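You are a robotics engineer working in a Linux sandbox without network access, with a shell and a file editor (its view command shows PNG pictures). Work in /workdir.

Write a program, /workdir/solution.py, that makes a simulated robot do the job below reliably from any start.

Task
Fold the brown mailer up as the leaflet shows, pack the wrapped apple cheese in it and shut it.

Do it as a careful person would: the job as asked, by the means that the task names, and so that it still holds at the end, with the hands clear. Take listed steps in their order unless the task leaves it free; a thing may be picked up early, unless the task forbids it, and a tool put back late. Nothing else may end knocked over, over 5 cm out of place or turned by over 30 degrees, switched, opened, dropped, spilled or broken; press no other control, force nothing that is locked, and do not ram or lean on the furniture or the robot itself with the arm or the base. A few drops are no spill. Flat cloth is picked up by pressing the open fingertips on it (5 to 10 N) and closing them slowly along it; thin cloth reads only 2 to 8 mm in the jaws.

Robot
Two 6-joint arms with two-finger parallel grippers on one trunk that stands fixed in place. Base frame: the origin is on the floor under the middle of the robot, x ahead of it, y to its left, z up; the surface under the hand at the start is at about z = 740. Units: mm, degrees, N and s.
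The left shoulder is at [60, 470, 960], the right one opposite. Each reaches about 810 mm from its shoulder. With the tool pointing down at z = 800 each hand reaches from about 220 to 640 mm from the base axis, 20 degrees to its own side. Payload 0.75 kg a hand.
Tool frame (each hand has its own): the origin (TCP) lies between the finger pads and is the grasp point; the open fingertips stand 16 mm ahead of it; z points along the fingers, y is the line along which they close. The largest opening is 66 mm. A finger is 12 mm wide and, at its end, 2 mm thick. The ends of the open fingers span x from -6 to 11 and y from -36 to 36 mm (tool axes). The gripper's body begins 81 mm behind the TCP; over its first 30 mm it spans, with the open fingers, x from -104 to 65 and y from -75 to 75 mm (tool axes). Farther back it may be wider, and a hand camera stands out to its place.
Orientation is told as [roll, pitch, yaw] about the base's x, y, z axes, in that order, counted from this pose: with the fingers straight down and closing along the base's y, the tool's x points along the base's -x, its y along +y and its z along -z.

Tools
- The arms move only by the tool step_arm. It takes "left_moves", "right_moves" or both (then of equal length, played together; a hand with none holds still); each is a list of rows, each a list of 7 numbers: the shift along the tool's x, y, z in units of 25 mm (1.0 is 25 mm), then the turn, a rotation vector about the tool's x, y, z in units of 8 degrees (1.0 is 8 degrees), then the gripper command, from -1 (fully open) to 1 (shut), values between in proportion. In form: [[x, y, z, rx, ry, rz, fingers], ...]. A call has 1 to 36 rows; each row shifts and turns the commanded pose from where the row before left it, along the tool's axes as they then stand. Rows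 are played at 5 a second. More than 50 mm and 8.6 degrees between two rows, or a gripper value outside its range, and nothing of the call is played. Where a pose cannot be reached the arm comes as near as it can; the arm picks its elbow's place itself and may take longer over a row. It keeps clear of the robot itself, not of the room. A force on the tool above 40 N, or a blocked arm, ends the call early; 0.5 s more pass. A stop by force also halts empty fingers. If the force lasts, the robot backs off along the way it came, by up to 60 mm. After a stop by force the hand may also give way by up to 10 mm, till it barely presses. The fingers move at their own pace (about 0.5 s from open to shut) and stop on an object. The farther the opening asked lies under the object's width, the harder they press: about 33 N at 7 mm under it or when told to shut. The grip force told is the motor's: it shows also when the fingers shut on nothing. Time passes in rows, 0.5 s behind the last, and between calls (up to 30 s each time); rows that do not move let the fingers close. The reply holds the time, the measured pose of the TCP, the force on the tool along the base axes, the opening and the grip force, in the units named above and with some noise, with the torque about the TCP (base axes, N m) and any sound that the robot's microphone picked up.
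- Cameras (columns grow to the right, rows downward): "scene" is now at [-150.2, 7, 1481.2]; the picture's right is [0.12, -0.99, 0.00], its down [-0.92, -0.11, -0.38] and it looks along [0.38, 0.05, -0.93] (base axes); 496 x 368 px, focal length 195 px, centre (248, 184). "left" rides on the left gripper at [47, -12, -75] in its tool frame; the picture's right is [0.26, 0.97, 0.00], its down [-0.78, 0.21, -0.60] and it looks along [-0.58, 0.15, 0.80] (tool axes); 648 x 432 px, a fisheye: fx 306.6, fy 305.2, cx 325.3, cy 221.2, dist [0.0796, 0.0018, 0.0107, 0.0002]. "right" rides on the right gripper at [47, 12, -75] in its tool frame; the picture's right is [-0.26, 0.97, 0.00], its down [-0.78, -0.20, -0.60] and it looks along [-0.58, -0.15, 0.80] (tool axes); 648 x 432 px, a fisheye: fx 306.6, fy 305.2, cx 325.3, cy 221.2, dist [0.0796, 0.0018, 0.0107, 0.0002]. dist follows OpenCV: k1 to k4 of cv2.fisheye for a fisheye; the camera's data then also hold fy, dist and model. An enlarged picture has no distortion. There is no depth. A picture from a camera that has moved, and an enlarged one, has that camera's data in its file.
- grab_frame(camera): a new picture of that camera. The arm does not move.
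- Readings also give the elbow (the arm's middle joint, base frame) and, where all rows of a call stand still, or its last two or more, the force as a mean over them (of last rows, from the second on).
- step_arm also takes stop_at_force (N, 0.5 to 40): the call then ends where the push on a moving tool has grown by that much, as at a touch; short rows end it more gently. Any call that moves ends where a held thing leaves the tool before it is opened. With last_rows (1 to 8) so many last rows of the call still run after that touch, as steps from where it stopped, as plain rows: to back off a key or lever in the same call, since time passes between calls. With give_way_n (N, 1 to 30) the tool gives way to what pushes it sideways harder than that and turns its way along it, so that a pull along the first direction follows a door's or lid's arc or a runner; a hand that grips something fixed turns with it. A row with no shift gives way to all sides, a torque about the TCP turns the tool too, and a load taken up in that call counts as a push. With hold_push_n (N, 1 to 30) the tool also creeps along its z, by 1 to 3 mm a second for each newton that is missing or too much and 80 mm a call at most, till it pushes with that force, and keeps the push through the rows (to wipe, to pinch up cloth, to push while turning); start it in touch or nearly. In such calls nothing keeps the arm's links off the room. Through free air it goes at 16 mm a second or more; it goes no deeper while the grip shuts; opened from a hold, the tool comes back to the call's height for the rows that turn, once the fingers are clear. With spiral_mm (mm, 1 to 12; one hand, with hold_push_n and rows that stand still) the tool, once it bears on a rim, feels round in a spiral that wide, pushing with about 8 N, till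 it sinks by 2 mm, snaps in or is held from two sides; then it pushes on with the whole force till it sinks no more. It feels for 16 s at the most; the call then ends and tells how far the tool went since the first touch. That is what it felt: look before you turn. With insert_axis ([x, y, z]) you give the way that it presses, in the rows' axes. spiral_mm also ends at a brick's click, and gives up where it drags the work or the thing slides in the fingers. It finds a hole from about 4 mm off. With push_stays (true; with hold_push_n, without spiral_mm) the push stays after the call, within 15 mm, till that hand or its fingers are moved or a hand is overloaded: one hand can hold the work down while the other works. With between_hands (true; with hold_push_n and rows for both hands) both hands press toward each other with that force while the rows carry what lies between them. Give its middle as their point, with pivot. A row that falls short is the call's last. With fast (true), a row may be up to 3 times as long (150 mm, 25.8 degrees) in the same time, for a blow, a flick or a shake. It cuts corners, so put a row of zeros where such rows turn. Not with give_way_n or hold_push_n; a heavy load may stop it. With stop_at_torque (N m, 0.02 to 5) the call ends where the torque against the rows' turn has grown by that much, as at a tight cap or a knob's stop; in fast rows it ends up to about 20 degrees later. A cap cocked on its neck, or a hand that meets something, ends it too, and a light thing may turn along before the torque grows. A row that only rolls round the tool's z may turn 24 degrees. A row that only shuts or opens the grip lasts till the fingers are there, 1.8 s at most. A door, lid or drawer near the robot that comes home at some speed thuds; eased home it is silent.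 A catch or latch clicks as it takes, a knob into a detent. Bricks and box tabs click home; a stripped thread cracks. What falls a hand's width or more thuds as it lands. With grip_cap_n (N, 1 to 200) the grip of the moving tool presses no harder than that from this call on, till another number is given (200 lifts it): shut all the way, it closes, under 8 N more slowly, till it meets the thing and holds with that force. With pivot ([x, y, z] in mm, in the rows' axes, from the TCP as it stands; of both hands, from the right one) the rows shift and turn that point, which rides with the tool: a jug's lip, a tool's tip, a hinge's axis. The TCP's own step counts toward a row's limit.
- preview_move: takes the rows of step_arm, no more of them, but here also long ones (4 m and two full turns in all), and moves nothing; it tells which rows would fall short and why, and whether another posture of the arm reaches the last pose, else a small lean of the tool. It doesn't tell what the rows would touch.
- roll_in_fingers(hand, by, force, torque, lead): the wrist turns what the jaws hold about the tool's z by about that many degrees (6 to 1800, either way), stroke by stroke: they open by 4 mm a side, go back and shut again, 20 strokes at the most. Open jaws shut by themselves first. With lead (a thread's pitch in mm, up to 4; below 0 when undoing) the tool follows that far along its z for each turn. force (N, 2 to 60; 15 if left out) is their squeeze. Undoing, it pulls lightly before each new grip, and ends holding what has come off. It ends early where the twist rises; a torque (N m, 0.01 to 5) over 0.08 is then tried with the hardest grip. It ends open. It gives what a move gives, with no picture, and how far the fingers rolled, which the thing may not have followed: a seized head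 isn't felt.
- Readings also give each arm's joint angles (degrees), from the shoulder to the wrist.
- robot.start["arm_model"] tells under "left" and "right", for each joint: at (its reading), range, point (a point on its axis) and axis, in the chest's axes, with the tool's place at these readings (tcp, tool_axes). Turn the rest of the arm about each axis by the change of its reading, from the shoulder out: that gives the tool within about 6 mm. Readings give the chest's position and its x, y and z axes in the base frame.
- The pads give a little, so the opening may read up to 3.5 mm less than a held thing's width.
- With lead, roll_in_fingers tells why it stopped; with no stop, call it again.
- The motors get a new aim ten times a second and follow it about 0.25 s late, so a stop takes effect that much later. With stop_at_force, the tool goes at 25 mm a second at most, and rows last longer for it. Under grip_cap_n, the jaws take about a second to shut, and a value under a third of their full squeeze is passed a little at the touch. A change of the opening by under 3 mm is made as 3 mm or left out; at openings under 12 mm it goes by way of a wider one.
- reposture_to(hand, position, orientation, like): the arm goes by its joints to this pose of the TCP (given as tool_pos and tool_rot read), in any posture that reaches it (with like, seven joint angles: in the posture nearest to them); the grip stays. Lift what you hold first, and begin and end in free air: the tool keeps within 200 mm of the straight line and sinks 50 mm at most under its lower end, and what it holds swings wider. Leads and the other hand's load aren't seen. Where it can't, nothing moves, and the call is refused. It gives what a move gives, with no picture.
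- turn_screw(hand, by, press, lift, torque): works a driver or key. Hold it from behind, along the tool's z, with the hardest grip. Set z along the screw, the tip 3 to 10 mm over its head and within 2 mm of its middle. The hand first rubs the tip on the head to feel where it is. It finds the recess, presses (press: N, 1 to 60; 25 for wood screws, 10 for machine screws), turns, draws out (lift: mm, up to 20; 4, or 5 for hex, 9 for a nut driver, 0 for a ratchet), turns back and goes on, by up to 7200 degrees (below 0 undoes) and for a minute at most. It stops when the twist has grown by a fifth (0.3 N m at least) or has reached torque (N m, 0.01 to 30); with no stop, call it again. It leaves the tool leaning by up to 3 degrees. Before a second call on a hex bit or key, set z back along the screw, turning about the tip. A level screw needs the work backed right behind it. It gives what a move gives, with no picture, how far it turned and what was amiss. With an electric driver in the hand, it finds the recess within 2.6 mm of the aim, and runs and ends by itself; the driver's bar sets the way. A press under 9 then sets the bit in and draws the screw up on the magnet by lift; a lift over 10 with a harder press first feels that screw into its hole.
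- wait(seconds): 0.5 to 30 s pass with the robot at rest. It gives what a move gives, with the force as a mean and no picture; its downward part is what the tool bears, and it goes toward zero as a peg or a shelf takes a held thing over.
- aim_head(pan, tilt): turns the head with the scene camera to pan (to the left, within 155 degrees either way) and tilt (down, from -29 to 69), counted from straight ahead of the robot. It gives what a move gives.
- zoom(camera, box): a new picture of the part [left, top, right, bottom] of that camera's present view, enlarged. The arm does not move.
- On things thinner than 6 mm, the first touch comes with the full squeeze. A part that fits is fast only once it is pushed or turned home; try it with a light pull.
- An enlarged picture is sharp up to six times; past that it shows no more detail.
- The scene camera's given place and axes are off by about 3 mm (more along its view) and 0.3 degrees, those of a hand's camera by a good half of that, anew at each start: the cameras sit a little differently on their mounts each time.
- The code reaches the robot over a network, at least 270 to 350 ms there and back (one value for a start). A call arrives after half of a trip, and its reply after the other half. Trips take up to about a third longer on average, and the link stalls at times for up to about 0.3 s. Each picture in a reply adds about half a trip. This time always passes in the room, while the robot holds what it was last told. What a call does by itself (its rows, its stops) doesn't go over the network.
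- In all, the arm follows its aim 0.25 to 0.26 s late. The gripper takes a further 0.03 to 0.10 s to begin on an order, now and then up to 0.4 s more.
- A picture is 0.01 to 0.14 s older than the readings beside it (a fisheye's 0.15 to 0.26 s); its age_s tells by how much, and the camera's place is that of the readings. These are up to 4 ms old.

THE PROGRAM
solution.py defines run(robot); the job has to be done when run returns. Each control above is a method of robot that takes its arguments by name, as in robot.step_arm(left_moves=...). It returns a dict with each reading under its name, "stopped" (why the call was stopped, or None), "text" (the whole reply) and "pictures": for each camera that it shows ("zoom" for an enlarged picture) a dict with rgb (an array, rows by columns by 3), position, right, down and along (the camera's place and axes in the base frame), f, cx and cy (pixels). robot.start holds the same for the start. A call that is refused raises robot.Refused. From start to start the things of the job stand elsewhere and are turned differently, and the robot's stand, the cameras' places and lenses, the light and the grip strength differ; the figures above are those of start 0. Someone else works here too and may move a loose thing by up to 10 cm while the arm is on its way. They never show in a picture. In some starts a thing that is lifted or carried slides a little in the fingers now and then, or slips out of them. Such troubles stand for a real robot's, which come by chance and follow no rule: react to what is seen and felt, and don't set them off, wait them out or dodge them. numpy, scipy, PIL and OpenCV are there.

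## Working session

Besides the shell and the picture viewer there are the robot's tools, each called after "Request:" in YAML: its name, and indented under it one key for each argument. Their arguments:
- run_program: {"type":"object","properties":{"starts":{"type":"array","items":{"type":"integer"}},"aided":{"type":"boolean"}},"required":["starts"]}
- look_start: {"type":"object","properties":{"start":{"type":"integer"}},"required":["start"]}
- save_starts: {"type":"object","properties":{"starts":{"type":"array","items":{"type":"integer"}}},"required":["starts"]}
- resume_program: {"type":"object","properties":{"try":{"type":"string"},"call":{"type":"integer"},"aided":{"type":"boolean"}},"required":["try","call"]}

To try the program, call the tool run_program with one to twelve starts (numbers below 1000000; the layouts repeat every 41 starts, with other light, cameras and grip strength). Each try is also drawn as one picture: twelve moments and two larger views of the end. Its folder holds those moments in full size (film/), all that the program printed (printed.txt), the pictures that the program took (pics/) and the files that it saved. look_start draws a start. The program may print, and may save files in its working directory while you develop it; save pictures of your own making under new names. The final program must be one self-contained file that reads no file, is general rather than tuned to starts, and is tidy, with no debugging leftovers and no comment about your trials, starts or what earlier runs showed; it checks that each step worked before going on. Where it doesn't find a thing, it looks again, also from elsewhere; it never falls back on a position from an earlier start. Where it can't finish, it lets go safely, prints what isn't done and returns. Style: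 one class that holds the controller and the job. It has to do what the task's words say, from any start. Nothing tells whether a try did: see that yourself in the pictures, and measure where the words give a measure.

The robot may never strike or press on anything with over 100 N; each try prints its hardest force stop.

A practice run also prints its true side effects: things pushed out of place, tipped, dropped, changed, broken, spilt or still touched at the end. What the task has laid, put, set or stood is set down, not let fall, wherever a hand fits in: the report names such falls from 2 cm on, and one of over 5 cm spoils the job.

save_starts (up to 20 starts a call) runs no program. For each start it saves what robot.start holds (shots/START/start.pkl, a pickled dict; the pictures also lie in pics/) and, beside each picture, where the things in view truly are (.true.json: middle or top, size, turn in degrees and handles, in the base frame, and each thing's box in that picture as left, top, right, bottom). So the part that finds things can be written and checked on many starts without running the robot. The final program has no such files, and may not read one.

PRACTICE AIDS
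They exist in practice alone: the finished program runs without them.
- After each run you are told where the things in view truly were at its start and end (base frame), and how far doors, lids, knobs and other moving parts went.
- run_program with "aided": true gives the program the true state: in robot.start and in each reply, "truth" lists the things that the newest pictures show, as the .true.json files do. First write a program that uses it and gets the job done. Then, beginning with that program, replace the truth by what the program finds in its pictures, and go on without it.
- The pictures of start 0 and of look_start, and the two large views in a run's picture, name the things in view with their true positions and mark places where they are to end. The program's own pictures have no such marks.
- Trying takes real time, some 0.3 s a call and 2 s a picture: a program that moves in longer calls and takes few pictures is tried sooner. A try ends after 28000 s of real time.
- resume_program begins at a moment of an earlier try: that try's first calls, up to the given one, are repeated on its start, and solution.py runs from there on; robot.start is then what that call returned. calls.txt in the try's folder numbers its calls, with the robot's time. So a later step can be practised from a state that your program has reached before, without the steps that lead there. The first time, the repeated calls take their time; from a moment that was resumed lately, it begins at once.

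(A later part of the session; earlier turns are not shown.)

```bash
cd /workdir && sed -n 1,520p core.py
```

```text
"""Fold a roll-end mailer, pack the cheese in it and shut it, with two soft-jointed arms."""
import cv2
import numpy as np
from scipy.optimize import least_squares
from scipy.spatial.transform import Rotation

LEFT, RIGHT = 1, -1
HAND = {LEFT: 'left', RIGHT: 'right'}
TABLE = 740.0                 # height of the table top
HALF = 1.4                    # half the card's thickness
TIP = 16.0                    # from the TCP to the fingertips
OPEN = 66.0                   # largest opening of the fingers


def vec(*values):
    return np.array(values, float)


def turn(x, y, z):
    """Rotation matrix of a rotation vector in degrees."""
    return Rotation.from_rotvec([x, y, z], degrees=True).as_matrix()


def turn_of(matrix):
    return Rotation.from_matrix(matrix).as_rotvec(degrees=True)


def polar(angle):
    return vec(np.cos(np.radians(angle)), np.sin(np.radians(angle)))


# ---------------------------------------------------------------- the arms

DOWN = np.diag([-1.0, 1.0, -1.0])
JOINT_AXES = vec((0, 0, 1), (0, 1, 0), (0, 1, 0), (1, 0, 0), (0, 1, 0), (1, 0, 0))
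JOINT_STEPS = vec((60, -470, 960), (0, 0, 0), (60, 0, 300), (300, 0, 0), (0, 0, 0), (0, 0, 0))
FLANGE = vec((0, 0, 1), (0, 1, 0), (-1, 0, 0))
WRIST_TO_TCP = 199.8
JOINT_LOW = vec(-170, -100, 8, -170, 4, -170)
JOINT_HIGH = vec(170, 68, 174, 170, 122, 170)
STIFFNESS = np.radians(vec(65, 230, 230, 60, 90, 15))            # N m per degree
CALIBRATION_SPREAD = vec(1, 1, 1, 3, 3, 4, 5, 5, 5, 2, 2, 2)     # joint zeros, shift of the arm, shift of its camera


def mirror(side):
    """Takes what is written for the left hand to the given hand."""
    return np.diag([1.0, side, 1.0])


def to_world(place, point, side=LEFT):
    """A point in the frame of a thing on the table, written for its left side, in the robot's frame."""
    return vec(place['x'], place['y'], TABLE) + point @ mirror(side) @ turn(0, 0, -place['heading'])


def from_world(place, point, side=LEFT):
    return (point - vec(place['x'], place['y'], TABLE)) @ turn(0, 0, place['heading']) @ mirror(side)


def aim(azimuth, dip, roll=0, lean=0):
    """Tool axes pointing to azimuth, dip below level, rolled about z, then leant about the closing line."""
    return turn(0, 0, azimuth) @ turn(0, dip - 90, 0) @ DOWN @ turn(0, 0, roll) @ turn(0, lean, 0)


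def arm_chain(side, joints):
    """TCP, tool axes, and the origin and axis of each joint."""
    point, axes, origins, hinges = np.zeros(3), np.eye(3), [], []
    rotations = Rotation.from_rotvec(JOINT_AXES * (joints - vec(0, 0, 90, 0, 0, 0))[:, None], degrees=True)
    for step, axis, rotation in zip(JOINT_STEPS, JOINT_AXES, rotations.as_matrix()):
        point = point + axes @ step
        origins.append(point)
        hinges.append(axes @ axis)
        axes = axes @ rotation
    flip = mirror(-side)
    return (flip @ (point + axes[:, 0] * WRIST_TO_TCP), flip @ axes @ FLANGE @ flip,
            origins @ flip, -side * (hinges @ flip))


def arm_joints(side, point, axes):
    """Joint angles for a tool pose, or None where the arm does not reach it."""
    flip = mirror(-side)
    axes = flip @ axes @ flip
    wrist = flip @ point - axes[:, 2] * WRIST_TO_TCP - JOINT_STEPS[0]
    upper, fore = np.linalg.norm(JOINT_STEPS[2]), JOINT_STEPS[3, 0]
    cosine = (wrist @ wrist - upper ** 2 - fore ** 2) / (2 * upper * fore)
    if abs(cosine) > 1:
        return None
    bend, crook = np.arccos(cosine), np.arctan2(JOINT_STEPS[2, 0], JOINT_STEPS[2, 2])
    lift = np.arctan2(np.hypot(*wrist[:2]), wrist[2]) - np.arctan2(fore * np.sin(bend), upper + fore * cosine)
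    first = np.degrees([np.arctan2(wrist[1], wrist[0]), lift - crook, bend + crook])
    rest = (turn(0, 0, first[0]) @ turn(0, first[1] + first[2] - 90, 0)).T @ axes @ FLANGE.T
    joints = np.r_[first, np.degrees([np.arctan2(rest[1, 0], -rest[2, 0]), np.arccos(np.clip(rest[0, 0], -1, 1)),
                                      np.arctan2(rest[0, 1], rest[0, 2])])]
    return joints if (joints > JOINT_LOW).all() and (joints < JOINT_HIGH).all() else None


def servo_lead(side, joints, sense, force):
    """How far the joints' aim must lead them against sag, friction and a force exerted by the fingertips."""
    point, axes, origins, hinges = arm_chain(side, joints)

    def torque(at, load):
        return np.cross(hinges, at - origins) @ load / 1000

    weight = (torque(origins[2], vec(0, 0, 9.8)) * (np.arange(6) < 2) + torque(origins[3], vec(0, 0, 2.9))
              + torque(point + axes @ vec(-10, 0, -110), vec(0, 0, 8.8)))
    friction = vec(0.3, 0.1 * abs(weight[1]), 0.62, 0.25, 0.3, 0.4)
    return (weight * vec(0, 0.15, 0.16, 0.4, 0.4, 0) + friction * sense
            + torque(point + axes[:, 2] * TIP, force) / STIFFNESS)


# ---------------------------------------------------------------- the blank
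# Mailer frame: origin under the middle of the base, x toward the lid, y to the left.

def cut_blank():
    """For each panel: its parent, a point and the axis of its crease, and its outline in the flat blank."""
    def whole(half):
        return half + [(x, -y) for x, y in half[::-1]]

    panels = {
        'base': (None, (0, 0, 0), (0, 0, 1), whole([(-61.5, 98.2), (61.5, 98.2)])),
        'front': ('base', (-61.5, 0, 0), (0, 1, 0),
                  whole([(-113.5, 1), (-116.5, 8), (-124.5, 11.5), (-124.5, 95), (-61.5, 95)])),
        'back': ('base', (61.5, 0, 0), (0, -1, 0), whole([(61.5, 95), (124.4, 95)])),
        'lid': ('back', (124.4, 0, 0), (0, -1, 0), whole([(124.4, 87), (244.1, 87)])),
        'tuck': ('lid', (244.1, 0, 0), (0, -1, 0),
                 whole([(244.1, 82.5), (284, 82.5), (293, 80), (299.6, 73.5), (302, 64.5)]))}
    ear = [(65, 95), (65, 148), (68.5, 152), (107, 152), (120, 128), (122, 95)]
    flaps = [
        ('front ear', 'front', [(-x, y) for x, y in ear]),
        ('back ear', 'back', ear),
        ('outer', 'base', [(-63, 98.2), (-63, 161.4), (63, 161.4), (63, 98.2)]),
        ('top', '{} outer', [(-58.5, 161.4), (-58.5, 168.1), (58.5, 168.1), (58.5, 161.4)]),
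        ('inner', '{} top', [(-58.5, 168.1), (-56, 229), (-45, 229), (-43, 232), (-22, 232), (-20, 229), (20, 229),
                             (22, 232), (43, 232), (45, 229), (56, 229), (58.5, 168.1)]),
        ('wing', 'lid', [(126.4, 87), (128.4, 95), (133.4, 105), (141.3, 115), (152.5, 125), (178.5, 141),
                         (219.5, 141), (238, 87)])]
    for side, hand in HAND.items():
        for name, parent, outline in flaps:
            panels[f'{hand} {name}'] = (parent.format(hand), (0, side * outline[0][1], 0), (side, 0, 0),
                                        [(x, side * y) for x, y in outline])
    return panels


def trace_blank():
    """Points along all panel edges with their outward normals and panels, and a stencil of each panel."""
    points, normals, owners, stencils = [], [], [], []
    for index, (_, _, _, outline) in enumerate(BLANK.values()):
        outline = vec(*outline)
        if cv2.contourArea(outline.astype('f4'), True) < 0:
            outline = outline[::-1]
        stencil = np.zeros(STENCIL_SIZE, np.uint8)
        cv2.fillPoly(stencil, [np.round((outline + STENCIL_ORIGIN)[:, ::-1] * 32).astype('i4')], 1, shift=4)
        stencils.append(stencil)
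        for start, end in zip(outline, np.roll(outline, -1, 0)):
            length = np.linalg.norm(end - start)
            count = int(length / 5)
            for share in (np.arange(count) + 0.5) / max(count, 1):
                points.append([*(start + share * (end - start)), 0])
                normals.append(np.cross([*(end - start), 0], (0, 0, 1)) / length)
                owners.append(index)
    return vec(*points), vec(*normals), np.array(owners), stencils


BLANK = cut_blank()
PANELS = list(BLANK)
STENCIL_ORIGIN, STENCIL_SIZE = vec(140, 250), (920, 1000)       # two cells to the millimetre
EDGE_POINTS, EDGE_NORMALS, EDGE_PANELS, STENCILS = trace_blank()


def panel_frames(mailer):
    """Axes and origins that take each panel from the flat blank to where it is; mailer holds place and angles."""
    axes, origins = [], []
    for name, (parent, point, axis, _) in BLANK.items():
        if parent is None:
            axes.append(turn(0, 0, mailer['heading']))
            origins.append(vec(mailer['x'], mailer['y'], TABLE + HALF))
        else:
            above, fold = PANELS.index(parent), turn(*vec(*axis) * mailer.get(name, 0))
            axes.append(axes[above] @ fold)
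            origins.append(origins[above] + axes[above] @ (point - fold @ point))
    return vec(*axes), vec(*origins)


def spot(panel, point, angles):
    """Where a point of the flat blank (its z counted from the card's middle) gets to in the mailer frame."""
    axes, origins = panel_frames({'x': 0, 'y': 0, 'heading': 0, **angles})
    return axes[PANELS.index(panel)] @ point + origins[PANELS.index(panel)] - vec(0, 0, TABLE)


def first_hits(frames, eye, targets):
    """For rays from the eye through the targets: the first panel met (-1 for none) and how far before the target."""
    rays = targets - eye
    nearest, met = np.full(len(rays), np.inf), np.full(len(rays), -1)
    for index, (axes, origin) in enumerate(zip(*frames)):
        start, way = (eye - origin) @ axes, rays @ axes
        share = -start[2] / np.where(abs(way[:, 2]) < 1e-9, 1e-9, way[:, 2])
        cell = np.round((start[:2] + share[:, None] * way[:, :2] + STENCIL_ORIGIN) * 2)
        cell = np.clip(cell, 0, vec(*STENCIL_SIZE) - 1).astype(int)
        hit = (share > 0) & (share < nearest) & (STENCILS[index][cell[:, 0], cell[:, 1]] > 0)
        nearest[hit], met[hit] = share[hit], index
    return met, (1 - nearest) * np.linalg.norm(rays, axis=1)


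def panel_edges(frames, eye):
    """The edge points as seen from the eye (on the rim that bounds the card), their normals and tangents."""
    axes, origins = frames[0][EDGE_PANELS], frames[1][EDGE_PANELS]
    points = np.einsum('nij,nj->ni', axes, EDGE_POINTS) + origins
    normals, faces = np.einsum('nij,nj->ni', axes, EDGE_NORMALS), axes[:, :, 2]
    rim = -np.sign(((points - eye) * faces).sum(1) * ((points - eye) * normals).sum(1))
    return points + HALF * rim[:, None] * faces, normals, np.cross(faces, normals)


# ---------------------------------------------------------------- pictures

def make_view(picture):
    """A picture's camera, with its brightness, redness and the masks of card and of table."""
    rgb = cv2.GaussianBlur(np.asarray(picture['rgb'], 'f4'), (0, 0), 0.8) + 4
    red, green, blue = rgb.transpose(2, 0, 1)
    redness, yellowness = (red - green) / (red + green), (green - blue) / (green + blue)
    return {'eye': vec(*picture['position']), 'axes': vec(picture['right'], picture['down'], picture['along']).T,
            'focus': vec(picture['f'], picture.get('fy') or picture['f']), 'centre': vec(picture['cx'], picture['cy']),
            'fisheye': picture.get('dist'), 'rgb': rgb, 'light': rgb.mean(2), 'redness': redness,
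            'card': ((redness > 0.035) & (yellowness > 0.05)).astype('f4'),
            'wrap': ((redness > -0.03) & (rgb.max(2) > 0.5 * np.percentile(rgb.max(2), 90))).astype('f4'),
            'table': ((redness < -0.03) & (yellowness > -0.02)).astype('f4')}


def shifted(view, about, change):
    """The view with its camera shifted by change[:3] and turned by change[3:] about a point."""
    rotation = turn(*change[3:])
    return {**view, 'eye': about + change[:3] + rotation @ (view['eye'] - about), 'axes': rotation @ view['axes']}


def project(view, points):
    local = (points - view['eye']) @ view['axes']
    if view['fisheye'] is None:
        scale = 1 / np.maximum(local[..., 2], 1e-3)
    else:
        radius = np.maximum(np.hypot(local[..., 0], local[..., 1]), 1e-9)
        angle = np.arctan2(radius, local[..., 2])
        scale = angle * np.polyval([*view['fisheye'][::-1], 1], angle ** 2) / radius
    return local[..., :2] * scale[..., None] * view['focus'] + view['centre']


def sample(image, pixels):
    """The image's values at these pixels, zero outside it."""
    grid = np.clip(pixels.reshape(-1, pixels.shape[-2], 2), -9, 9999).astype('f4')
    values = cv2.remap(image, grid, None, cv2.INTER_LINEAR, borderMode=cv2.BORDER_CONSTANT, borderValue=0)
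    return values.reshape(pixels.shape[:-1] + image.shape[2:])


def across(view, points, normals, tangents):
    """Pixels of edge points and the picture's unit directions that lead outward across the edge."""
    pixels = project(view, points)
    outward = (project(view, points + tangents * 0.2) - pixels)[:, ::-1] * (1, -1)
    outward *= np.sign(((project(view, points + normals * 0.2) - pixels) * outward).sum(1))[:, None]
    return pixels, outward / (np.linalg.norm(outward, axis=1)[:, None] + 1e-9)


def find_rims(view, inside, pixels, outward, span):
    """Across each edge point: how far off the thing ends and the table begins, and whether it was found."""
    steps = np.arange(-span - 4, span + 4.1, 0.5)
    lines = pixels[:, None] + steps[None, :, None] * outward[:, None]
    thing, table, redness = sample(view[inside], lines), sample(view['table'], lines), sample(view['redness'], lines)
    strength = np.minimum(thing[:, :-16], table[:, 16:]) * (redness[:, 6:-10] - redness[:, 10:-6])
    best = (strength * np.exp(-0.5 * (steps[8:-8] / span) ** 2)).argmax(1)
    return steps[8:-8][best], strength[np.arange(len(best)), best] > 0.025


def fit_edges(pixels_of, measure, spread, spans, start=None):
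    """Fits parameters, held near zero by their spread, so that modelled edges fall on the picture's edges.

    Returns them, their information matrix, and how many edge points agree and were found.
    """
    values = np.zeros(len(spread)) if start is None else vec(*start)
    prior = np.diag(1 / np.square(spread))
    for span in spans:
        chosen, outward, offsets = measure(values, span)
        pixels = pixels_of(values)[chosen]
        slopes = np.stack([((pixels_of(values + 0.01 * unit)[chosen] - pixels) * outward).sum(1) / 0.01
                           for unit in np.eye(len(values))], 1)
        step, noise = np.zeros(len(values)), max(span / 5, 0.8)
        for _ in range(6):
            weights = 0.25 / (noise ** 2 + (offsets - slopes @ step) ** 2)
            information = slopes.T @ (slopes * weights[:, None]) + prior
            step = np.linalg.solve(information, slopes.T @ (weights * offsets) - prior @ values)
        values = values + step
    return values, information, int((abs(offsets - slopes @ step) < 1.5).sum()), len(offsets)


def fit_camera(view, mailer, about, spread, span):
    """The shift and turn of a camera that lay the mailer's outline on its picture."""
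    frames = panel_frames(mailer)
    points, normals, tangents = panel_edges(frames, view['eye'])
    free = first_hits(frames, view['eye'], points + 3 * normals)[0] < 0
    points, normals, tangents = points[free], normals[free], tangents[free]

    def pixels_of(change):
        return project(shifted(view, about, change), points)

    def measure(change, reach):
        pixels, outward = across(shifted(view, about, change), points, normals, tangents)
        offsets, found = find_rims(view, 'card', pixels, outward, reach)
        return found, outward[found], offsets[found]

    spans = [max(round(span * share), 4) for share in (1, 1, 0.8, 0.6, 0.4, 0.25, 0.15, 0.1, 0, 0)]
    return fit_edges(pixels_of, measure, spread, spans)


MAP_CELL = 4.0
MAP_X, MAP_Y = np.meshgrid(np.arange(-100, 1100, MAP_CELL), np.arange(-800, 900, MAP_CELL), indexing='ij')


def table_map(view, mask, height=0):
    """One of the view's masks as seen from straight above."""
    return sample(view[mask], project(view, np.stack([MAP_X, MAP_Y, np.full_like(MAP_X, TABLE + height)], -1)))


def match_shape(evidence, outlines, headings):
    """Where a flat shape with table all round it matches a map best, and how well (1 at best)."""
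    reach, best = int((max(np.linalg.norm(outline, axis=1).max() for outline in outlines) + 25) / MAP_CELL), (None, -1)
    for heading in headings:
        shape = np.zeros((2 * reach + 1,) * 2, np.uint8)
        for outline in outlines:
            corners = outline @ turn(0, 0, heading)[:2, :2].T / MAP_CELL + reach
            cv2.fillPoly(shape, [np.round(corners[:, ::-1]).astype('i4')], 1)
        border = cv2.dilate(shape, np.ones((11, 11), np.uint8)) - shape
        pattern = (shape / shape.sum() - border / border.sum()).astype('f4') / 2
        score = cv2.filter2D(evidence, -1, pattern, borderType=cv2.BORDER_CONSTANT)
        cell = np.unravel_index(score.argmax(), score.shape)
        if score[cell] > best[1]:
            best = {'x': MAP_X[cell], 'y': MAP_Y[cell], 'heading': float(heading)}, score[cell]
    return best


def match_blank(view):
    outlines = [vec(*panel[3]) for panel in BLANK.values()]
    return match_shape(table_map(view, 'card') - table_map(view, 'table'), outlines, range(-180, 180, 4))


CHEESE = vec(120, 55, 32)
CHEESE_ROUNDING = 0.6         # how far its rounded edges lie inside a sharp block's


def match_cheese(view, mailer):
    outline = vec((1, 1), (1, -1), (-1, -1), (-1, 1)) * (CHEESE[:2] + 8) / 2
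    evidence = table_map(view, 'wrap', CHEESE[2] / 2) - table_map(view, 'table', CHEESE[2] / 2)
    cells = np.stack([MAP_X.ravel(), MAP_Y.ravel(), np.full(MAP_X.size, TABLE + CHEESE[2] / 2)], 1)
    evidence[first_hits(panel_frames(mailer), view['eye'], cells)[0].reshape(MAP_X.shape) >= 0] = -0.5
    return match_shape(evidence, [outline], range(-90, 90, 5))


def fit_cheese(view, cheese, span):
    """Lays the outline of the cheese on its picture; also tells how many edge points agree."""
    eye, points, normals, tangents = from_world(cheese, view['eye']) - vec(0, 0, CHEESE[2] / 2), [], [], []
    for along in range(3):
        first, second = np.delete(np.eye(3), along, 0)
        for one, other in ((first, second), (first, -second), (-first, second), (-first, -second)):
            corner = (one + other) * CHEESE / 2
            if ((eye - corner) @ one > 0) != ((eye - corner) @ other > 0):
                for distance in np.arange(6 - CHEESE[along] / 2, CHEESE[along] / 2 - 5, 3):
                    points.append(corner - CHEESE_ROUNDING * (one + other) + np.eye(3)[along] * distance
                                  + vec(0, 0, CHEESE[2] / 2))
                    normals.append(one + other)
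                    tangents.append(np.eye(3)[along])

    def placed(change):
        return {name: cheese[name] + step for name, step in zip(('x', 'y', 'heading'), change)}

    def pixels_of(change):
        return project(view, to_world(placed(change), vec(*points)))

    def measure(change, reach):
        back = turn(0, 0, -placed(change)['heading'])
        pixels, outward = across(view, to_world(placed(change), vec(*points)), normals @ back, tangents @ back)
        offsets, found = find_rims(view, 'wrap', pixels, outward, reach)
        return found, outward[found], offsets[found]

    change, _, agree, _ = fit_edges(pixels_of, measure, vec(15, 15, 8), [span, span, span // 2, 6, 5])
    return placed(change), agree


# ---------------------------------------------------------------- the job

ROBOT = {'x': 0.0, 'y': 0.0, 'heading': 0.0}
FLAT_X, WORK_X = 345.0, 385.0  # how far ahead the base lies while the blank is flat, and later
STANDBY = (0, 270, 120), aim(-90, 60, -90)
CHEESE_GRIP = aim(0, 80)
CHEESE_HOLD = 7.0             # height of the fingertips on the cheese
GENTLE = 6.0                  # squeeze that leaves no dent


class Stopped(Exception):
    """A move was cut short."""


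class MailerJob:
    """Controls the two arms and does the job with them."""

    def __init__(self, robot):
        self.robot = robot
        self.readings = robot.start
        self.scene = make_view(robot.start['pictures']['scene'])
        self.scene_error = (np.zeros(3), np.zeros(6))
        self.mailer = self.cheese = None
        self.calibration = {side: np.zeros(12) for side in HAND}
        self.sightings = {side: [] for side in HAND}
        self.command = {}                                           # pose that each arm was last told
        self.joints = {}                                            # joint angles that each arm is meant to have
        self.sense = {side: np.zeros(6) for side in HAND}           # which way each joint last turned
        self.trim = {side: np.zeros(6) for side in HAND}
        self.load = {side: np.zeros(3) for side in HAND}
        self.opening = {side: OPEN for side in HAND}

    # ------------------------------------------------------------ readings

    def call(self, tool, **arguments):
        reply = getattr(self.robot, tool)(**arguments)
        if 'left_tool_pos' in reply:
            self.readings = reply
        return reply

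    def read(self, side, name):
        return np.array(self.readings[f'{HAND[side]}_{name}'], float)

    def read_pose(self, side):
        return self.read(side, 'tool_pos'), Rotation.from_euler('xyz', self.read(side, 'tool_rot'), True).as_matrix() @ DOWN

    def read_joints(self, side):
        return np.delete(self.read(side, 'joint angles'), 2)

    def true_pose(self, side, joints=None, calibration=None):
        joints = self.read_joints(side) if joints is None else joints
        calibration = self.calibration[side] if calibration is None else calibration
        point, axes = arm_chain(side, joints + calibration[:6])[:2]
        return point + calibration[6:9], axes

    def joints_for(self, side, point, axes):
        joints = arm_joints(side, point - self.calibration[side][6:9], axes)
        if joints is None:
            raise RuntimeError(f'the {HAND[side]} hand cannot reach {np.round(point)}')
        return joints - self.calibration[side][:6]

    # ------------------------------------------------------------ motion

    def at(self, side, point, axes, opening=0, finger=0, force=(0, 0, 0), free=False, place=None):
        """A waypoint that puts a fingertip (1 or -1; 0 for between them) at a point of the mailer frame.

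        It is written for the left hand; force is what the tip is to exert; free ones are reached by the joints.
        """
        place = place or self.mailer
        frame = turn(0, 0, place['heading']) @ mirror(side)
        tool = frame @ axes @ mirror(side)
        tip = to_world(place, point, side)
        return {'point': tip - tool @ vec(0, side * finger * opening / 2, TIP), 'tip': tip, 'axes': tool,
                'opening': opening, 'force': frame @ force, 'free': free}

    def fingertip(self, side, finger=0, place=None):
        """Where a fingertip truly is, in the mailer frame as written for the left hand."""
        point, axes = self.true_pose(side)
        tip = point + axes @ vec(0, side * finger * self.read(side, 'width') / 2, TIP)
        return from_world(place or self.mailer, tip, side)

    def plan(self, side, way, pace):
        """Joint angles, opening and force for each row of a way."""
        joints, opening, force, steps = self.joints[side], self.opening[side], self.load[side], []
        for goal in way:
            point, axes = self.true_pose(side, joints)
            end = self.joints_for(side, goal['point'], goal['axes'])
            twist = turn_of(axes.T @ goal['axes'])
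            count = 1 + int(max(np.linalg.norm(goal['point'] - point) / pace, np.linalg.norm(twist) / min(6.5, pace / 2),
                                np.linalg.norm(goal['force'] - force) / 5, goal['free'] * abs(end - joints).max() / 9))
            for share in np.arange(1, count + 1) / count:
                between = joints + share * (end - joints) if goal['free'] else self.joints_for(
                    side, point + share * (goal['point'] - point), axes @ turn(*share * twist))
                steps.append((between, opening + share * (goal['opening'] - opening),
                              force + share * (goal['force'] - force)))
            joints, opening, force = end, goal['opening'], goal['force']
        return steps

    def rows_for(self, side, joints, opening, force):
        """The rows (mostly one) that take an arm's command on to these joint angles."""
        self.sense[side] = np.clip(self.sense[side] + (joints - self.joints[side]) / 0.15, -1, 1)
        lead = servo_lead(side, joints, self.sense[side], force) + self.trim[side]
        point, axes = arm_chain(side, joints + lead)[:2]
        last_point, last_axes = self.command[side]
        twist = turn_of(last_axes.T @ axes)
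        count = 1 + int(max(np.linalg.norm(point - last_point) / 48, np.linalg.norm(twist) / 8.4))
        rows = [[*((last_axes @ turn(*twist * index / count)).T @ (point - last_point) / count / 25),
                 *(twist / count / 8), 1 - 2 * opening / OPEN] for index in range(count)]
        self.command[side] = point, axes
        self.joints[side], self.opening[side], self.load[side] = joints, opening, force
        return rows

    def move(self, ways, pace=25, rest=0, **options):
        """Plays a list of waypoints for each hand named; pace is the length of a row."""
        plans = {side: self.plan(side, way, pace) for side, way in ways.items()}
        for side in ways:
            self.trim[side] = np.zeros(6)
        self.play(plans, rest, **options)

    def play(self, plans, rest=0, **options):
        rows = {side: [] for side in plans}
        for index in range(max(map(len, plans.values())) + rest):
            for side, steps in plans.items():
                rows[side] += self.rows_for(side, *steps[min(index, len(steps) - 1)])
            for side in rows:
                rows[side] += [[0] * 6 + rows[side][-1][6:]] * (max(map(len, rows.values())) - len(rows[side]))
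        total = max(map(len, rows.values()))
        for first in range(0, total, 36):
            reply = self.call('step_arm', **options, **{
                HAND[side] + '_moves': np.clip(rows[side][first:first + 36], -9, [9] * 6 + [1]).tolist() for side in rows})
            if reply['stopped'] or 'out of reach' in reply['text']:
                self.resume_from_readings()
                raise Stopped(reply['stopped'])

    def resume_from_readings(self):
        """After a stop the arms are told to stay where they are."""
        for side in HAND:
            self.command[side], self.joints[side] = self.read_pose(side), self.read_joints(side)
            self.load[side], self.trim[side] = np.zeros(3), np.zeros(6)
```

```bash
cd /workdir && sed -n 520,1024p core.py
```

```text
            self.load[side], self.trim[side] = np.zeros(3), np.zeros(6)

    def settle(self, *sides, within=1.5):
        """Trims the command of hands in free air until they stand where they are meant to."""
        for _ in range(3):
            plans = {}
            for side in sides:
                meant, found = self.true_pose(side, self.joints[side])[0], self.true_pose(side)[0]
                if np.linalg.norm(meant - found) > within:
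                    miss = self.joints[side] - self.read_joints(side)
                    miss[3::2] = 0
                    self.sense[side] = np.where(abs(miss) > 0.15, np.sign(miss), self.sense[side])
                    self.trim[side] = self.trim[side] + 0.6 * miss
                    plans[side] = [(self.joints[side], self.opening[side], self.load[side])]
            if not plans:
                return
            self.play(plans)

    def reposture(self, side, point, axes):
        """Takes a hand by its joints to a pose as read, which also makes its command known exactly."""
        joints = arm_joints(side, point, axes)
        self.call('reposture_to', hand=HAND[side], position=list(point), like=list(np.insert(joints, 2, 0)),
                  orientation=list(Rotation.from_matrix(axes @ DOWN).as_euler('xyz', True)))
        self.command[side], self.joints[side] = (point, axes), joints
        self.load[side], self.trim[side] = np.zeros(3), np.zeros(6)

    # ------------------------------------------------------------ looking

    def zoom(self, point, size):
        """An enlarged scene picture, size millimetres wide, round a point."""
        middle = project(self.scene, point)
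        half = self.scene['focus'][0] * size / 2 / ((point - self.scene['eye']) @ self.scene['axes'][:, 2]) * vec(1, 0.742)
        limit = vec(*self.scene['light'].shape[::-1])
        middle = np.clip(middle, half, limit - half)
        reply = self.call('zoom', camera='scene', box=[int(value) for value in np.r_[middle - half, middle + half]])
        return shifted(make_view(reply['pictures']['zoom']), *self.scene_error)

    def survey(self):
        """A new picture of the whole table."""
        self.scene = make_view(self.call('grab_frame', camera='scene')['pictures']['scene'])
        return shifted(self.scene, *self.scene_error)

    def find_blank(self, level=False):
        """Finds the flat blank; with level, it also serves to set the scene camera's height and tilt right."""
        self.mailer, score = match_blank(self.survey())
        view = self.zoom(to_world(self.mailer, (85, 0, 0)), 680)
        about = to_world(self.mailer, (0, 0, 0))
        spread = vec(12, 12, 6, 0.3, 0.3, 4) if level else vec(12, 12, 0.01, 0.001, 0.001, 4)
        change, _, agree, _ = fit_camera(view, self.mailer, about, spread, 14)
        self.mailer = {'x': about[0] - change[0], 'y': about[1] - change[1], 'heading': self.mailer['heading'] - change[5]}
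        if level:
            self.scene_error = to_world(self.mailer, (0, 0, 0)), change * vec(0, 0, 1, 1, 1, 0)
        return score > 0.35 and agree > 80

    def find_cheese(self):
        rough, score = match_cheese(self.survey(), self.mailer)
        self.cheese, agree = fit_cheese(self.zoom(to_world(rough, (0, 0, 16)), 380), rough, 24)
        return score > 0.5 and agree > 40

    def hand_view(self, side):
        """A hand's picture, with the camera placed as the calibration has it, and its mount on the tool."""
        view = make_view(self.call('grab_frame', camera=HAND[side])['pictures'][HAND[side]])
        point, axes = self.read_pose(side)
        mount = (view['eye'] - point) @ axes, axes.T @ view['axes']
        eye, axes = self.camera_pose(side, self.read_joints(side), mount, self.calibration[side])
        return {**view, 'eye': eye, 'axes': axes}, mount

    def camera_pose(self, side, joints, mount, calibration):
        point, axes = self.true_pose(side, joints, calibration)
        return point + axes @ (mount[0] + calibration[9:]), axes @ mount[1]

    def sight(self, side):
        """Finds from the blank in a hand's picture where that hand truly is, and refits the arm's calibration."""
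        view, mount = self.hand_view(side)
        about, doubt = self.true_pose(side)[0], 1 / (1 + len(self.sightings[side]))
        change, information, agree, found = fit_camera(view, self.mailer, about, vec(10, 10, 10, 4, 4, 4), 12 + 45 * doubt)
        if agree < 60 or agree < 0.8 * found:
            return False
        seen = shifted(view, about, change)
        spread = np.linalg.inv(information) + np.diag(vec(0.7, 0.7, 0.7, 0.15, 0.15, 0.15) ** 2)
        self.sightings[side].append((self.read_joints(side), mount, seen['eye'], seen['axes'], about - view['eye'],
                                     np.linalg.inv(np.linalg.cholesky(spread))))
        self.calibration[side] = least_squares(lambda values: self.sighting_errors(side, values), self.calibration[side],
                                               loss='soft_l1', f_scale=2).x
        return True

    def sighting_errors(self, side, calibration):
        errors = [calibration / CALIBRATION_SPREAD]
        for joints, mount, seen_eye, seen_axes, lever, weight in self.sightings[side]:
            eye, axes = self.camera_pose(side, joints, mount, calibration)
            rotation = axes @ seen_axes.T
            errors.append(weight @ np.r_[eye - seen_eye + rotation @ lever - lever, turn_of(rotation)])
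        return np.concatenate(errors)

    # ------------------------------------------------------------ common moves

    def reaches(self, side, *way):
        return all(arm_joints(side, goal['point'] - self.calibration[side][6:9], goal['axes']) is not None for goal in way)

    def rest_way(self, side):
        return [self.at(side, (280, 470, 200), aim(0, 90), OPEN, free=True, place=ROBOT)]

    def press(self, points, axes, force, opening=0, finger=0):
        """Sets fingertips down, each hand on its point of the card, and presses there; tells where they stand."""
        points = {side: vec(*point, 2 * HALF + 6.5 * abs(axes[2, 0])) for side, point in points.items()}
        self.move({side: [self.at(side, point + vec(0, 0, 5), axes, opening, finger)] for side, point in points.items()})
        self.settle(*points)
        self.move({side: [self.at(side, point, axes, opening, finger, (0, 0, -6))] for side, point in points.items()}, pace=4)
        points = {side: self.fingertip(side, finger) for side in points}
        self.move({side: [self.at(side, point, axes, opening, finger, (0, 0, -force))] for side, point in points.items()})
        return points

    def squeeze(self, sides, opening, cap=200):
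        self.play({side: [(self.joints[side], opening, self.load[side])] for side in sides}, rest=3, grip_cap_n=cap)

    def lift(self, *sides, height=40):
        """Takes hands straight up."""
        poses = {side: self.true_pose(side) for side in sides}
        self.move({side: [{'point': point + vec(0, 0, rise), 'axes': axes, 'opening': self.opening[side],
                           'force': np.zeros(3), 'free': False} for rise in (2, height)]
                   for side, (point, axes) in poses.items()})

    # ------------------------------------------------------------ making room

    def get_ready(self):
        """Takes both hands out of the view and finds the blank, the cheese and the places to work at."""
        for side in HAND:
            goal = self.rest_way(side)[0]
            self.reposture(side, goal['point'], goal['axes'])
        self.call('aim_head', pan=5, tilt=60)
        if not self.find_blank(level=True):
            raise RuntimeError('the blank was not found')
        if not self.find_cheese():
            raise RuntimeError('the cheese was not found')
        self.choose_places()

    def choose_places(self):
        """Where on the free table the blank is to lie, and where the cheese is to wait."""
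        view = shifted(self.scene, *self.scene_error)
        cells = np.stack([MAP_X, MAP_Y, np.full_like(MAP_X, TABLE)], -1)
        free = table_map(view, 'table') > 0.5
        free |= first_hits(panel_frames(self.mailer), view['eye'], cells.reshape(-1, 3))[0].reshape(free.shape) >= 0
        free |= (abs(from_world(self.cheese, cells)[..., :2] - (12, 0)) < (88, 50)).all(-1)
        free = cv2.morphologyEx(free.astype(np.uint8), cv2.MORPH_CLOSE, np.ones((5, 5), np.uint8))
        lane = (MAP_Y > -90) & (MAP_Y < self.mailer['y'] + 90)
        far = np.min(MAP_X[lane & (MAP_X > 520) & (free == 0)], initial=MAP_X.max())
        self.bench = {'x': float(np.clip(far - 325, 290, FLAT_X)), 'y': 0.0, 'heading': 0.0}
        room = cv2.erode(free, np.ones((int(160 / MAP_CELL), int(110 / MAP_CELL)), np.uint8)) > 0
        room &= (MAP_Y < -215) & (MAP_X < 610) & ((MAP_X > 570) | (MAP_Y < -420))
        if not room.any():
            raise RuntimeError('there is no room for the cheese')
        cell = np.unravel_index(np.where(room, np.hypot(MAP_X - 590, MAP_Y + 330), np.inf).argmin(), room.shape)
        self.waiting = {'x': MAP_X[cell], 'y': MAP_Y[cell], 'heading': 0.0}

    def sight_from_afar(self, side):
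        """A first calibration of a hand, from wherever it can see the blank."""
        shoulder = JOINT_STEPS[0, :2] * (1, -side)
        way = vec(self.mailer['x'] + 40, self.mailer['y']) - shoulder
        place = {**self.mailer, 'heading': np.degrees(np.arctan2(way[1], way[0]))}
        for distance in range(60, 400, 30):
            goal = self.at(side, (-distance, 0, 150), aim(0, 80), OPEN, free=True, place=place)
            if self.reaches(side, goal):
                self.move({side: [goal]}, pace=45)
                if self.find_blank() and self.sight(side):
                    return
        raise RuntimeError(f'the {HAND[side]} hand does not see the blank')

    def grasp_cheese(self):
        """Looks at the cheese from just above it until it lies as expected, then takes it by its long sides."""
        for _ in range(5):
            place = self.cheese
            self.move({RIGHT: [self.at(RIGHT, (0, 0, 110), CHEESE_GRIP, OPEN, free=True, place=place),
                               self.at(RIGHT, (0, 0, 55), CHEESE_GRIP, OPEN, place=place)]}, pace=35)
            self.settle(RIGHT)
            view = self.hand_view(RIGHT)[0]
            seen, agree = fit_cheese(view, place, 40)
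            if agree < 30:
                self.lift(RIGHT, height=100)
                self.move({RIGHT: self.rest_way(RIGHT)}, pace=45)
                self.find_cheese()
                continue
            self.cheese = seen
            if np.hypot(seen['x'] - place['x'], seen['y'] - place['y']) > 20:
                continue
            self.move({RIGHT: [self.at(RIGHT, (0, 0, 42), CHEESE_GRIP, OPEN, place=seen)]})
            self.settle(RIGHT, within=1.2)
            self.move({RIGHT: [self.at(RIGHT, (0, 0, CHEESE_HOLD), CHEESE_GRIP, OPEN, place=seen)]}, pace=10)
            self.squeeze([RIGHT], 0, GENTLE)
            if self.holds_cheese():
                return
            self.squeeze([RIGHT], OPEN)
            self.lift(RIGHT, height=70)
        raise RuntimeError('the cheese could not be taken')

    def holds_cheese(self):
        return abs(self.read(RIGHT, 'width') - CHEESE[1]) < 7

    def clear_cheese(self):
        """Moves the cheese, close over the table, to where it is out of the way of the folding."""
        self.sight_from_afar(RIGHT)
        for _ in range(4):
            self.grasp_cheese()
            start = self.cheese
            corner = {**start, 'y': min(start['y'], self.waiting['y']), 'heading': 0}
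            self.move({RIGHT: [self.at(RIGHT, (0, 0, CHEESE_HOLD + height), CHEESE_GRIP, force=(0, 0, 2.5), place=place)
                               for place, height in ((start, 10), (corner, 10), (self.waiting, 10))]}, pace=20)
            self.move({RIGHT: [self.at(RIGHT, (0, 0, CHEESE_HOLD - 1), CHEESE_GRIP, place=self.waiting)]}, pace=5)
            self.squeeze([RIGHT], OPEN)
            self.lift(RIGHT, height=70)
            self.move({RIGHT: self.rest_way(RIGHT)}, pace=45)
            if self.find_cheese() and np.hypot(*(self.cheese[key] - self.waiting[key] for key in 'xy')) < 30:
                return
        raise RuntimeError('the cheese could not be moved aside')

    def slide(self, points, stations):
        """Presses fingertips on the mailer and draws it over the table by way of these places."""
        axes = turn(0, 0, -self.mailer['heading']) @ aim(-40, 80, -40)
        self.move({side: [self.at(side, (*point, 28), axes)] for side, point in points.items()})
        points = self.press(points, axes, 12)
        ways, last = {side: [] for side in points}, self.mailer
        for place in stations:
            for side, point in points.items():
                way = (to_world(place, point, side) - to_world(last, point, side)) @ turn(0, 0, place['heading']) @ mirror(side)
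                force = 4 * way / max(np.linalg.norm(way), 8) + vec(0, 0, -12)
                ways[side].append(self.at(side, point, axes, force=force, place=place))
            last = place
        self.move(ways, pace=15)
        self.lift(*points)

    def place_blank(self):
        """Draws the blank to the middle with the left hand and squares it up with both."""
        for _ in range(6):
            self.find_blank()
            off = np.hypot(self.mailer['x'] - self.bench['x'], self.mailer['y'] - self.bench['y'])
            if off < 15 and abs(self.mailer['heading']) < 3:
                return
            if off > 90:
                points = {LEFT: (np.clip(370 - self.mailer['x'], -30, 110), 60)}
            else:
                points = {side: (0, 135) for side in HAND}
            axes = turn(0, 0, -self.mailer['heading']) @ aim(-40, 80, -40)
            self.move({side: [self.at(side, (*point, 110), axes, OPEN, free=True)]
                       for side, point in points.items()}, pace=45)
            before = self.mailer
            self.find_blank()
            if np.hypot(*(self.mailer[key] - before[key] for key in 'xy')) > 10 or not all([self.sight(side) for side in points]):
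                continue
            heading = 0 if len(points) == 2 else self.mailer['heading']
            nearer = {**self.mailer, 'x': min(self.mailer['x'], self.bench['x'])}
            self.slide(points, [nearer, {**self.bench, 'heading': heading}])
            self.lift(*points, height=70)
        raise RuntimeError('the blank could not be laid in the middle')

    def calibrate(self):
        """Shows the blank to both hands in the postures that they will work in."""
        for point, axes in (((0, 140, 100), aim(-90, 85, -90)), ((0, 150, 70), aim(-90, 60, -90)),
                            ((0, 230, 60), aim(-90, 40, -90)), ((120, 170, 80), aim(-75, 45, -100)),
                            ((-10, 150, 110), aim(-20, 75, 10))):
            self.move({side: [self.at(side, point, axes, OPEN, free=True)] for side in HAND}, pace=40)
            self.find_blank()
            for side in HAND:
                self.sight(side)
        if min(map(len, self.sightings.values())) < 4:
            raise RuntimeError('the hands could not be calibrated')

    # ------------------------------------------------------------ folding

    def angle(self, name, side=None):
        return self.mailer.get(f'{HAND[side]} {name}' if side else name, 0)

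    def stand_by(self, *sides):
        self.move({side: [self.at(side, *STANDBY, OPEN, free=True)] for side in sides or HAND}, pace=45)

    def recover(self):
        """After a stop: lets go, draws both hands back and up, and makes their commands known again."""
        self.squeeze(HAND, OPEN)
        for way in ((0, 0, -50), None):
            try:
                if way:
                    poses = {side: self.true_pose(side) for side in HAND}
                    self.move({side: [{'point': point + axes @ way, 'axes': axes, 'opening': self.read(side, 'width'),
                                       'force': np.zeros(3), 'free': False}] for side, (point, axes) in poses.items()})
                else:
                    self.lift(*HAND, height=70)
            except Stopped:
                continue
        for side in HAND:
            goal = self.at(side, *STANDBY)
            self.reposture(side, goal['point'], goal['axes'])

    def hold(self, side, point, dip, opening, force=18):
        """Holds the mailer down with two fingertips."""
        axes = aim(-90, dip)
        self.move({side: [self.at(side, (point[0], point[1] + 40, 85), axes, opening, free=True),
                          self.at(side, (*point, 25), axes, opening)]}, pace=40)
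        self.press({side: point}, axes, force, opening)

    def let_go(self, side):
        self.lift(side, height=30)
        point = self.fingertip(side)
        self.move({side: [self.at(side, point + vec(0, 30, 50), aim(-90, 55), self.opening[side]),
                          self.at(side, *STANDBY, OPEN, free=True)]}, pace=40)

    def crease(self, sides, heel, outward, upright, angle):
        """Lifts a flat flap: one fingertip presses by its crease, the other grips its edge, and the hand tips over."""
        outward = vec(*outward, 0)
        finger = -int(np.sign(upright[:, 1] @ outward))

        def tipped(by):
            return turn(*by * np.cross(outward, (0, 0, 1))) @ upright

        def tip_over(angles):
            self.move({side: [{**self.at(side, heels[side], tipped(by), widths[side], finger, (0, 0, -17)), 'opening': 0}
                              for by in angles] for side in sides}, pace=10)

        self.move({side: [self.at(side, (*heel, 70), tipped(-1.9), OPEN, finger, free=True)] for side in sides}, pace=40)
        self.press({side: heel for side in sides}, tipped(-1.9), 17, OPEN, finger)
        self.note_crease(sides, finger)
        self.squeeze(sides, 0, 10)
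        heels = {side: self.fingertip(side, finger) for side in sides}
        widths = {side: self.read(side, 'width') for side in sides}
        self.note_crease(sides, finger)
        tip_over((-1.9, -1.9, -1.2, -0.7, 0, 1, 3, 7))
        self.note_crease(sides, finger)
        if all(self.read(side, 'width') > 52 for side in sides):
            widths = {side: self.read(side, 'width') for side in sides}
            tip_over((20, angle, angle, angle))
            self.note_crease(sides, finger, True)
            tip_over((20,))
        self.squeeze(sides, OPEN)
        self.lift(*sides, height=70)

    def note_crease(self, *a): pass

    def crease_inner_wall(self, side):
        self.crease([side], (0, 169), (0, 1), aim(0, 90), 45)
        self.stand_by(side)

    def crease_back_wall(self):
        self.crease(HAND, (60, 114), (1, 0), aim(-90, 83), 50)
        self.stand_by()

    def crease_front_wall(self):
        self.crease([LEFT], (-64, 70), (-1, 0), aim(-90, 90), 45)
        self.stand_by(LEFT)

    def behind_lid(self, side, angle, inset=72):
        axes = aim(np.interp(angle, (45, 90, 150), (-96, -110, -100)), np.interp(angle, (45, 100, 150), (16, 16, 36)),
                   np.interp(angle, (45, 100), (-35, 0)))
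        return self.against(side, 'lid', (np.interp(angle, (70, 130), (150, 138)), inset), {'back': angle}, axes)

    def swing_back_wall(self, side, peak, last, push):
        first = self.angle('back') - 12
        self.move({side: [{**self.behind_lid(side, first + 5, 190), 'free': True}, self.behind_lid(side, first, 160)]}, pace=40)
        self.move({side: [self.behind_lid(side, first, 112), self.behind_lid(side, first + 10)]}, pace=12)
        self.swing(side, lambda angle: self.behind_lid(side, angle), first + 10, peak, last, push, 22)
        self.move({side: [self.behind_lid(side, last - 16), self.behind_lid(side, last - 16, 180)]})
        self.stand_by(side)

    def note_peak(self, side=LEFT): pass

    def raise_back_wall(self):
        self.hold(RIGHT, (-24, 20), 52, 50)
        self.swing_back_wall(LEFT, 92, 42, 3)
        self.let_go(RIGHT)

    def overbend_back_wall(self):
        self.hold(RIGHT, (-12, 152), 46, 62, 24)
        self.swing_back_wall(LEFT, 152, 84, 5)
        self.let_go(RIGHT)

    def behind_front_wall(self, angle, inset=66):
        axes = aim(np.interp(angle, (30, 80), (-78, -84)), np.interp(angle, (30, 85), (26, 47)), -90)
        goal = self.against(LEFT, 'front', (-112, inset), {'front': angle}, axes, np.interp(angle, (40, 90), (OPEN, 20)), 1)
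        return {**goal, 'point': goal['point'] + vec(0, 0, max(TABLE + 6 - goal['tip'][2], 0))}

    def overbend_front_wall(self):
        self.hold(RIGHT, (37, -5), 50, 22)
        first = self.angle('front') - 12
        self.move({LEFT: [{**self.behind_front_wall(first + 25, 200), 'free': True}, self.behind_front_wall(first, 165)]}, pace=40)
        self.settle(LEFT)
        self.move({LEFT: [self.behind_front_wall(first, 115), self.behind_front_wall(first + 18)]}, pace=12)
        self.swing(LEFT, self.behind_front_wall, first + 18, 160, 80, 6, 22)
        self.move({LEFT: [self.behind_front_wall(64), self.behind_front_wall(60, 180)]})
        self.stand_by(LEFT)
        self.let_go(RIGHT)

    def draw_forward(self):
        points = {side: (0, 135) for side in HAND}
        axes = turn(0, 0, -self.mailer['heading']) @ aim(-40, 80, -40)
        self.move({side: [self.at(side, (*point, 90), axes, free=True)] for side, point in points.items()}, pace=45)
        self.slide(points, [{'x': WORK_X, 'y': 0, 'heading': 0}])
        self.lift(*points, height=50)
        self.stand_by()

    def swing(self, side, pose, first, peak, last, push, rest=8):
        """Bends a panel: the hand follows pose(angle) up to the peak, pushing ever harder, and eases back."""
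        def stroke(start, end):
            way = []
            for angle in np.linspace(start, end, 2 + int(abs(end - start) / 8)):
                goal, ahead = pose(angle), pose(angle + 1)['tip']
                force = push * np.clip((angle - min(first, last) if end > start else angle - last) / (peak - last), 0, 1)
                way.append({**goal, 'force': force * (ahead - goal['tip']) / np.linalg.norm(ahead - goal['tip'])})
            return way

        self.move({side: stroke(first, peak)}, pace=12, rest=rest)
        self.note_peak(side)
        self.move({side: stroke(peak, last)}, pace=16)

    def against(self, side, panel, point, angles, axes, opening=0, finger=0, gap=0):
        """A waypoint that lays a fingertip on the outer face of a panel, at a point of the flat blank."""
        middle = spot(panel, (*point, 0), angles)
        normal = spot(panel, (*point, -1), angles) - middle
        return self.at(side, middle + normal * (HALF + gap + abs(normal @ axes) @ (6, 1.5, 0)), axes, opening, finger)

    def behind_ear(self, side, wall, angle, gap=0):
        ear, end = f'left {wall} ear', 1 if wall == 'back' else -1
        azimuth = np.interp(angle, (0, 70, 150), (-108, -82, -64)) if wall == 'back' else -75
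        angles = {wall: np.interp(angle, (0, 40, 135), (self.angle(wall), 90, 84 if wall == 'back' else 98)), ear: angle}
        return self.against(side, ear, (end * 78, 137), angles, aim(azimuth, 45, -90), gap=gap)

    def fold_ear(self, side, wall):
        first = self.angle(f'{wall} ear', side)
        start = self.behind_ear(side, wall, first, 12)
        self.move({side: [{**start, 'point': start['point'] - 65 * start['axes'][:, 2], 'free': True}, start]}, pace=35)
        self.swing(side, lambda angle: self.behind_ear(side, wall, angle), first, 156 if wall == 'back' else 132, 70, 3, 12)
        self.move({side: [self.at(side, (0, 175, 60), aim(-85, 45, -90))]})

    def fold_ears(self, side):
        self.hold(-side, (-8, 112), 54, 50)
        for wall in ('back', 'front'):
            self.fold_ear(side, wall)
        self.stand_by(side)
        self.let_go(-side)

    def under_side_wall(self, side, angle, gap=0):
        angles = {'left outer': angle, 'left inner': self.angle('inner', side) + angle / 8}
        return self.against(side, 'left inner', (-10, 212), angles, aim(-90, 30 + angle / 15, -90), OPEN, 1, gap)

    def raise_side_wall(self, side):
        first = self.angle('outer', side)
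        if first < 8:
            way = [self.at(side, point, aim(-90, 30, -90), OPEN, 1) for point in ((-10, 250, 40), (-10, 245, 8))]
        else:
            way = [self.under_side_wall(side, first, gap) for gap in (30, 12)]
        self.move({side: [{**way[0], 'free': True}, way[1]]}, pace=35)
        self.settle(side)
        self.swing(side, lambda angle: self.under_side_wall(side, angle), first - 2, 90, 36, 2)

    def crease_wall_top(self, side):
        """Takes the side wall by its faces down to its top crease and bends it there."""
        def grip(outer, dip, opening, gap=0):
            return self.against(side, 'left outer', (-12, 159), {'left outer': outer}, aim(-90, dip, -90), opening, 1, gap)

        self.move({side: [grip(44, 42, OPEN, 14), grip(44, 46, OPEN)]})
        self.move({side: [grip(46, 46, 12)]}, pace=10, rest=2)
        self.move({side: [{**grip(46, 46, 3), 'opening': 0}]}, rest=5, grip_cap_n=25)
        self.note_peak(side)
        self.move({side: [{**grip(outer, dip, 5), 'opening': 0} for outer, dip in ((42, 56), (32, 70), (20, 80))]}, pace=10, rest=6)
        self.note_peak(side)
        self.move({side: [{**grip(44, 74, 5), 'opening': 0}]}, pace=12)
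        self.squeeze([side], OPEN)
        point, axes = self.true_pose(side)
        self.move({side: [{**grip(44, 74, OPEN), 'point': point - 90 * axes[:, 2]}]})

    def over_side_wall(self, side, outer, rolled, gap=0):
        """The inner fingertip on the inner wall, the other one backing the outer wall."""
        top = np.interp(rolled, (20, 50, 125, 180), (0, 25, 85, 90))
        dip = np.interp(rolled, (90, 120, 150, 180), (76, 80, 86, 90))
        angles = {'left outer': outer, 'left top': top, 'left inner': rolled - top}
        inset = spot('left inner', (0, 215, -2.5), angles)[1]
        opening = np.clip((101 - inset) / np.sin(np.radians(dip)), 0, OPEN) if rolled > 85 else OPEN
        return self.against(side, 'left inner', (-16, 215), angles, aim(-90, dip, 90), opening, 1, gap)

    def roll_side_wall(self, side):
        outer, rolled = self.angle('outer', side), self.angle('top', side) + self.angle('inner', side)
        start = self.over_side_wall(side, outer, rolled, 25)
        self.move({side: [{**start, 'point': start['point'] + vec(0, 0, 35), 'free': True}, start]}, pace=35)
        self.move({side: [self.over_side_wall(side, angle, rolled, gap)
                          for angle, gap in zip(np.linspace(outer, 90, 6), (4, 3, 2, 1, 0, 0))]}, pace=14)
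        for a, b in ((rolled, 100), (100, 140), (140, 165), (165, 180)):
            self.move({side: [self.over_side_wall(side, 90, angle) for angle in np.linspace(a, b, 6)]}, pace=10)
            self.note_peak(side)
        self.squeeze([side], 0, 200)
        self.note_peak(side)
        self.squeeze([side], min(self.read(side, 'width') + 20, OPEN))
        self.lift(side, height=80)
        self.stand_by(side)

    def fold_side_wall(self, side):
        self.hold_inside(-side)
        if self.angle('back') < 80:
            self.swing_back_wall(side, 95, 80, 2)
            self.look()
        self.raise_side_wall(side)
        self.crease_wall_top(side)
        self.look()
        self.roll_side_wall(side)
        self.lift(-side, height=90)
        self.stand_by(-side)

    def hold_inside(self, side):
        axes = aim(-90, 77, 90)
        self.move({side: [self.at(side, (-14, 120, 120), axes, free=True), self.at(side, (-17, 49, 85), axes)]}, pace=40)
        self.press({side: (-17, 49)}, axes, 18)
```

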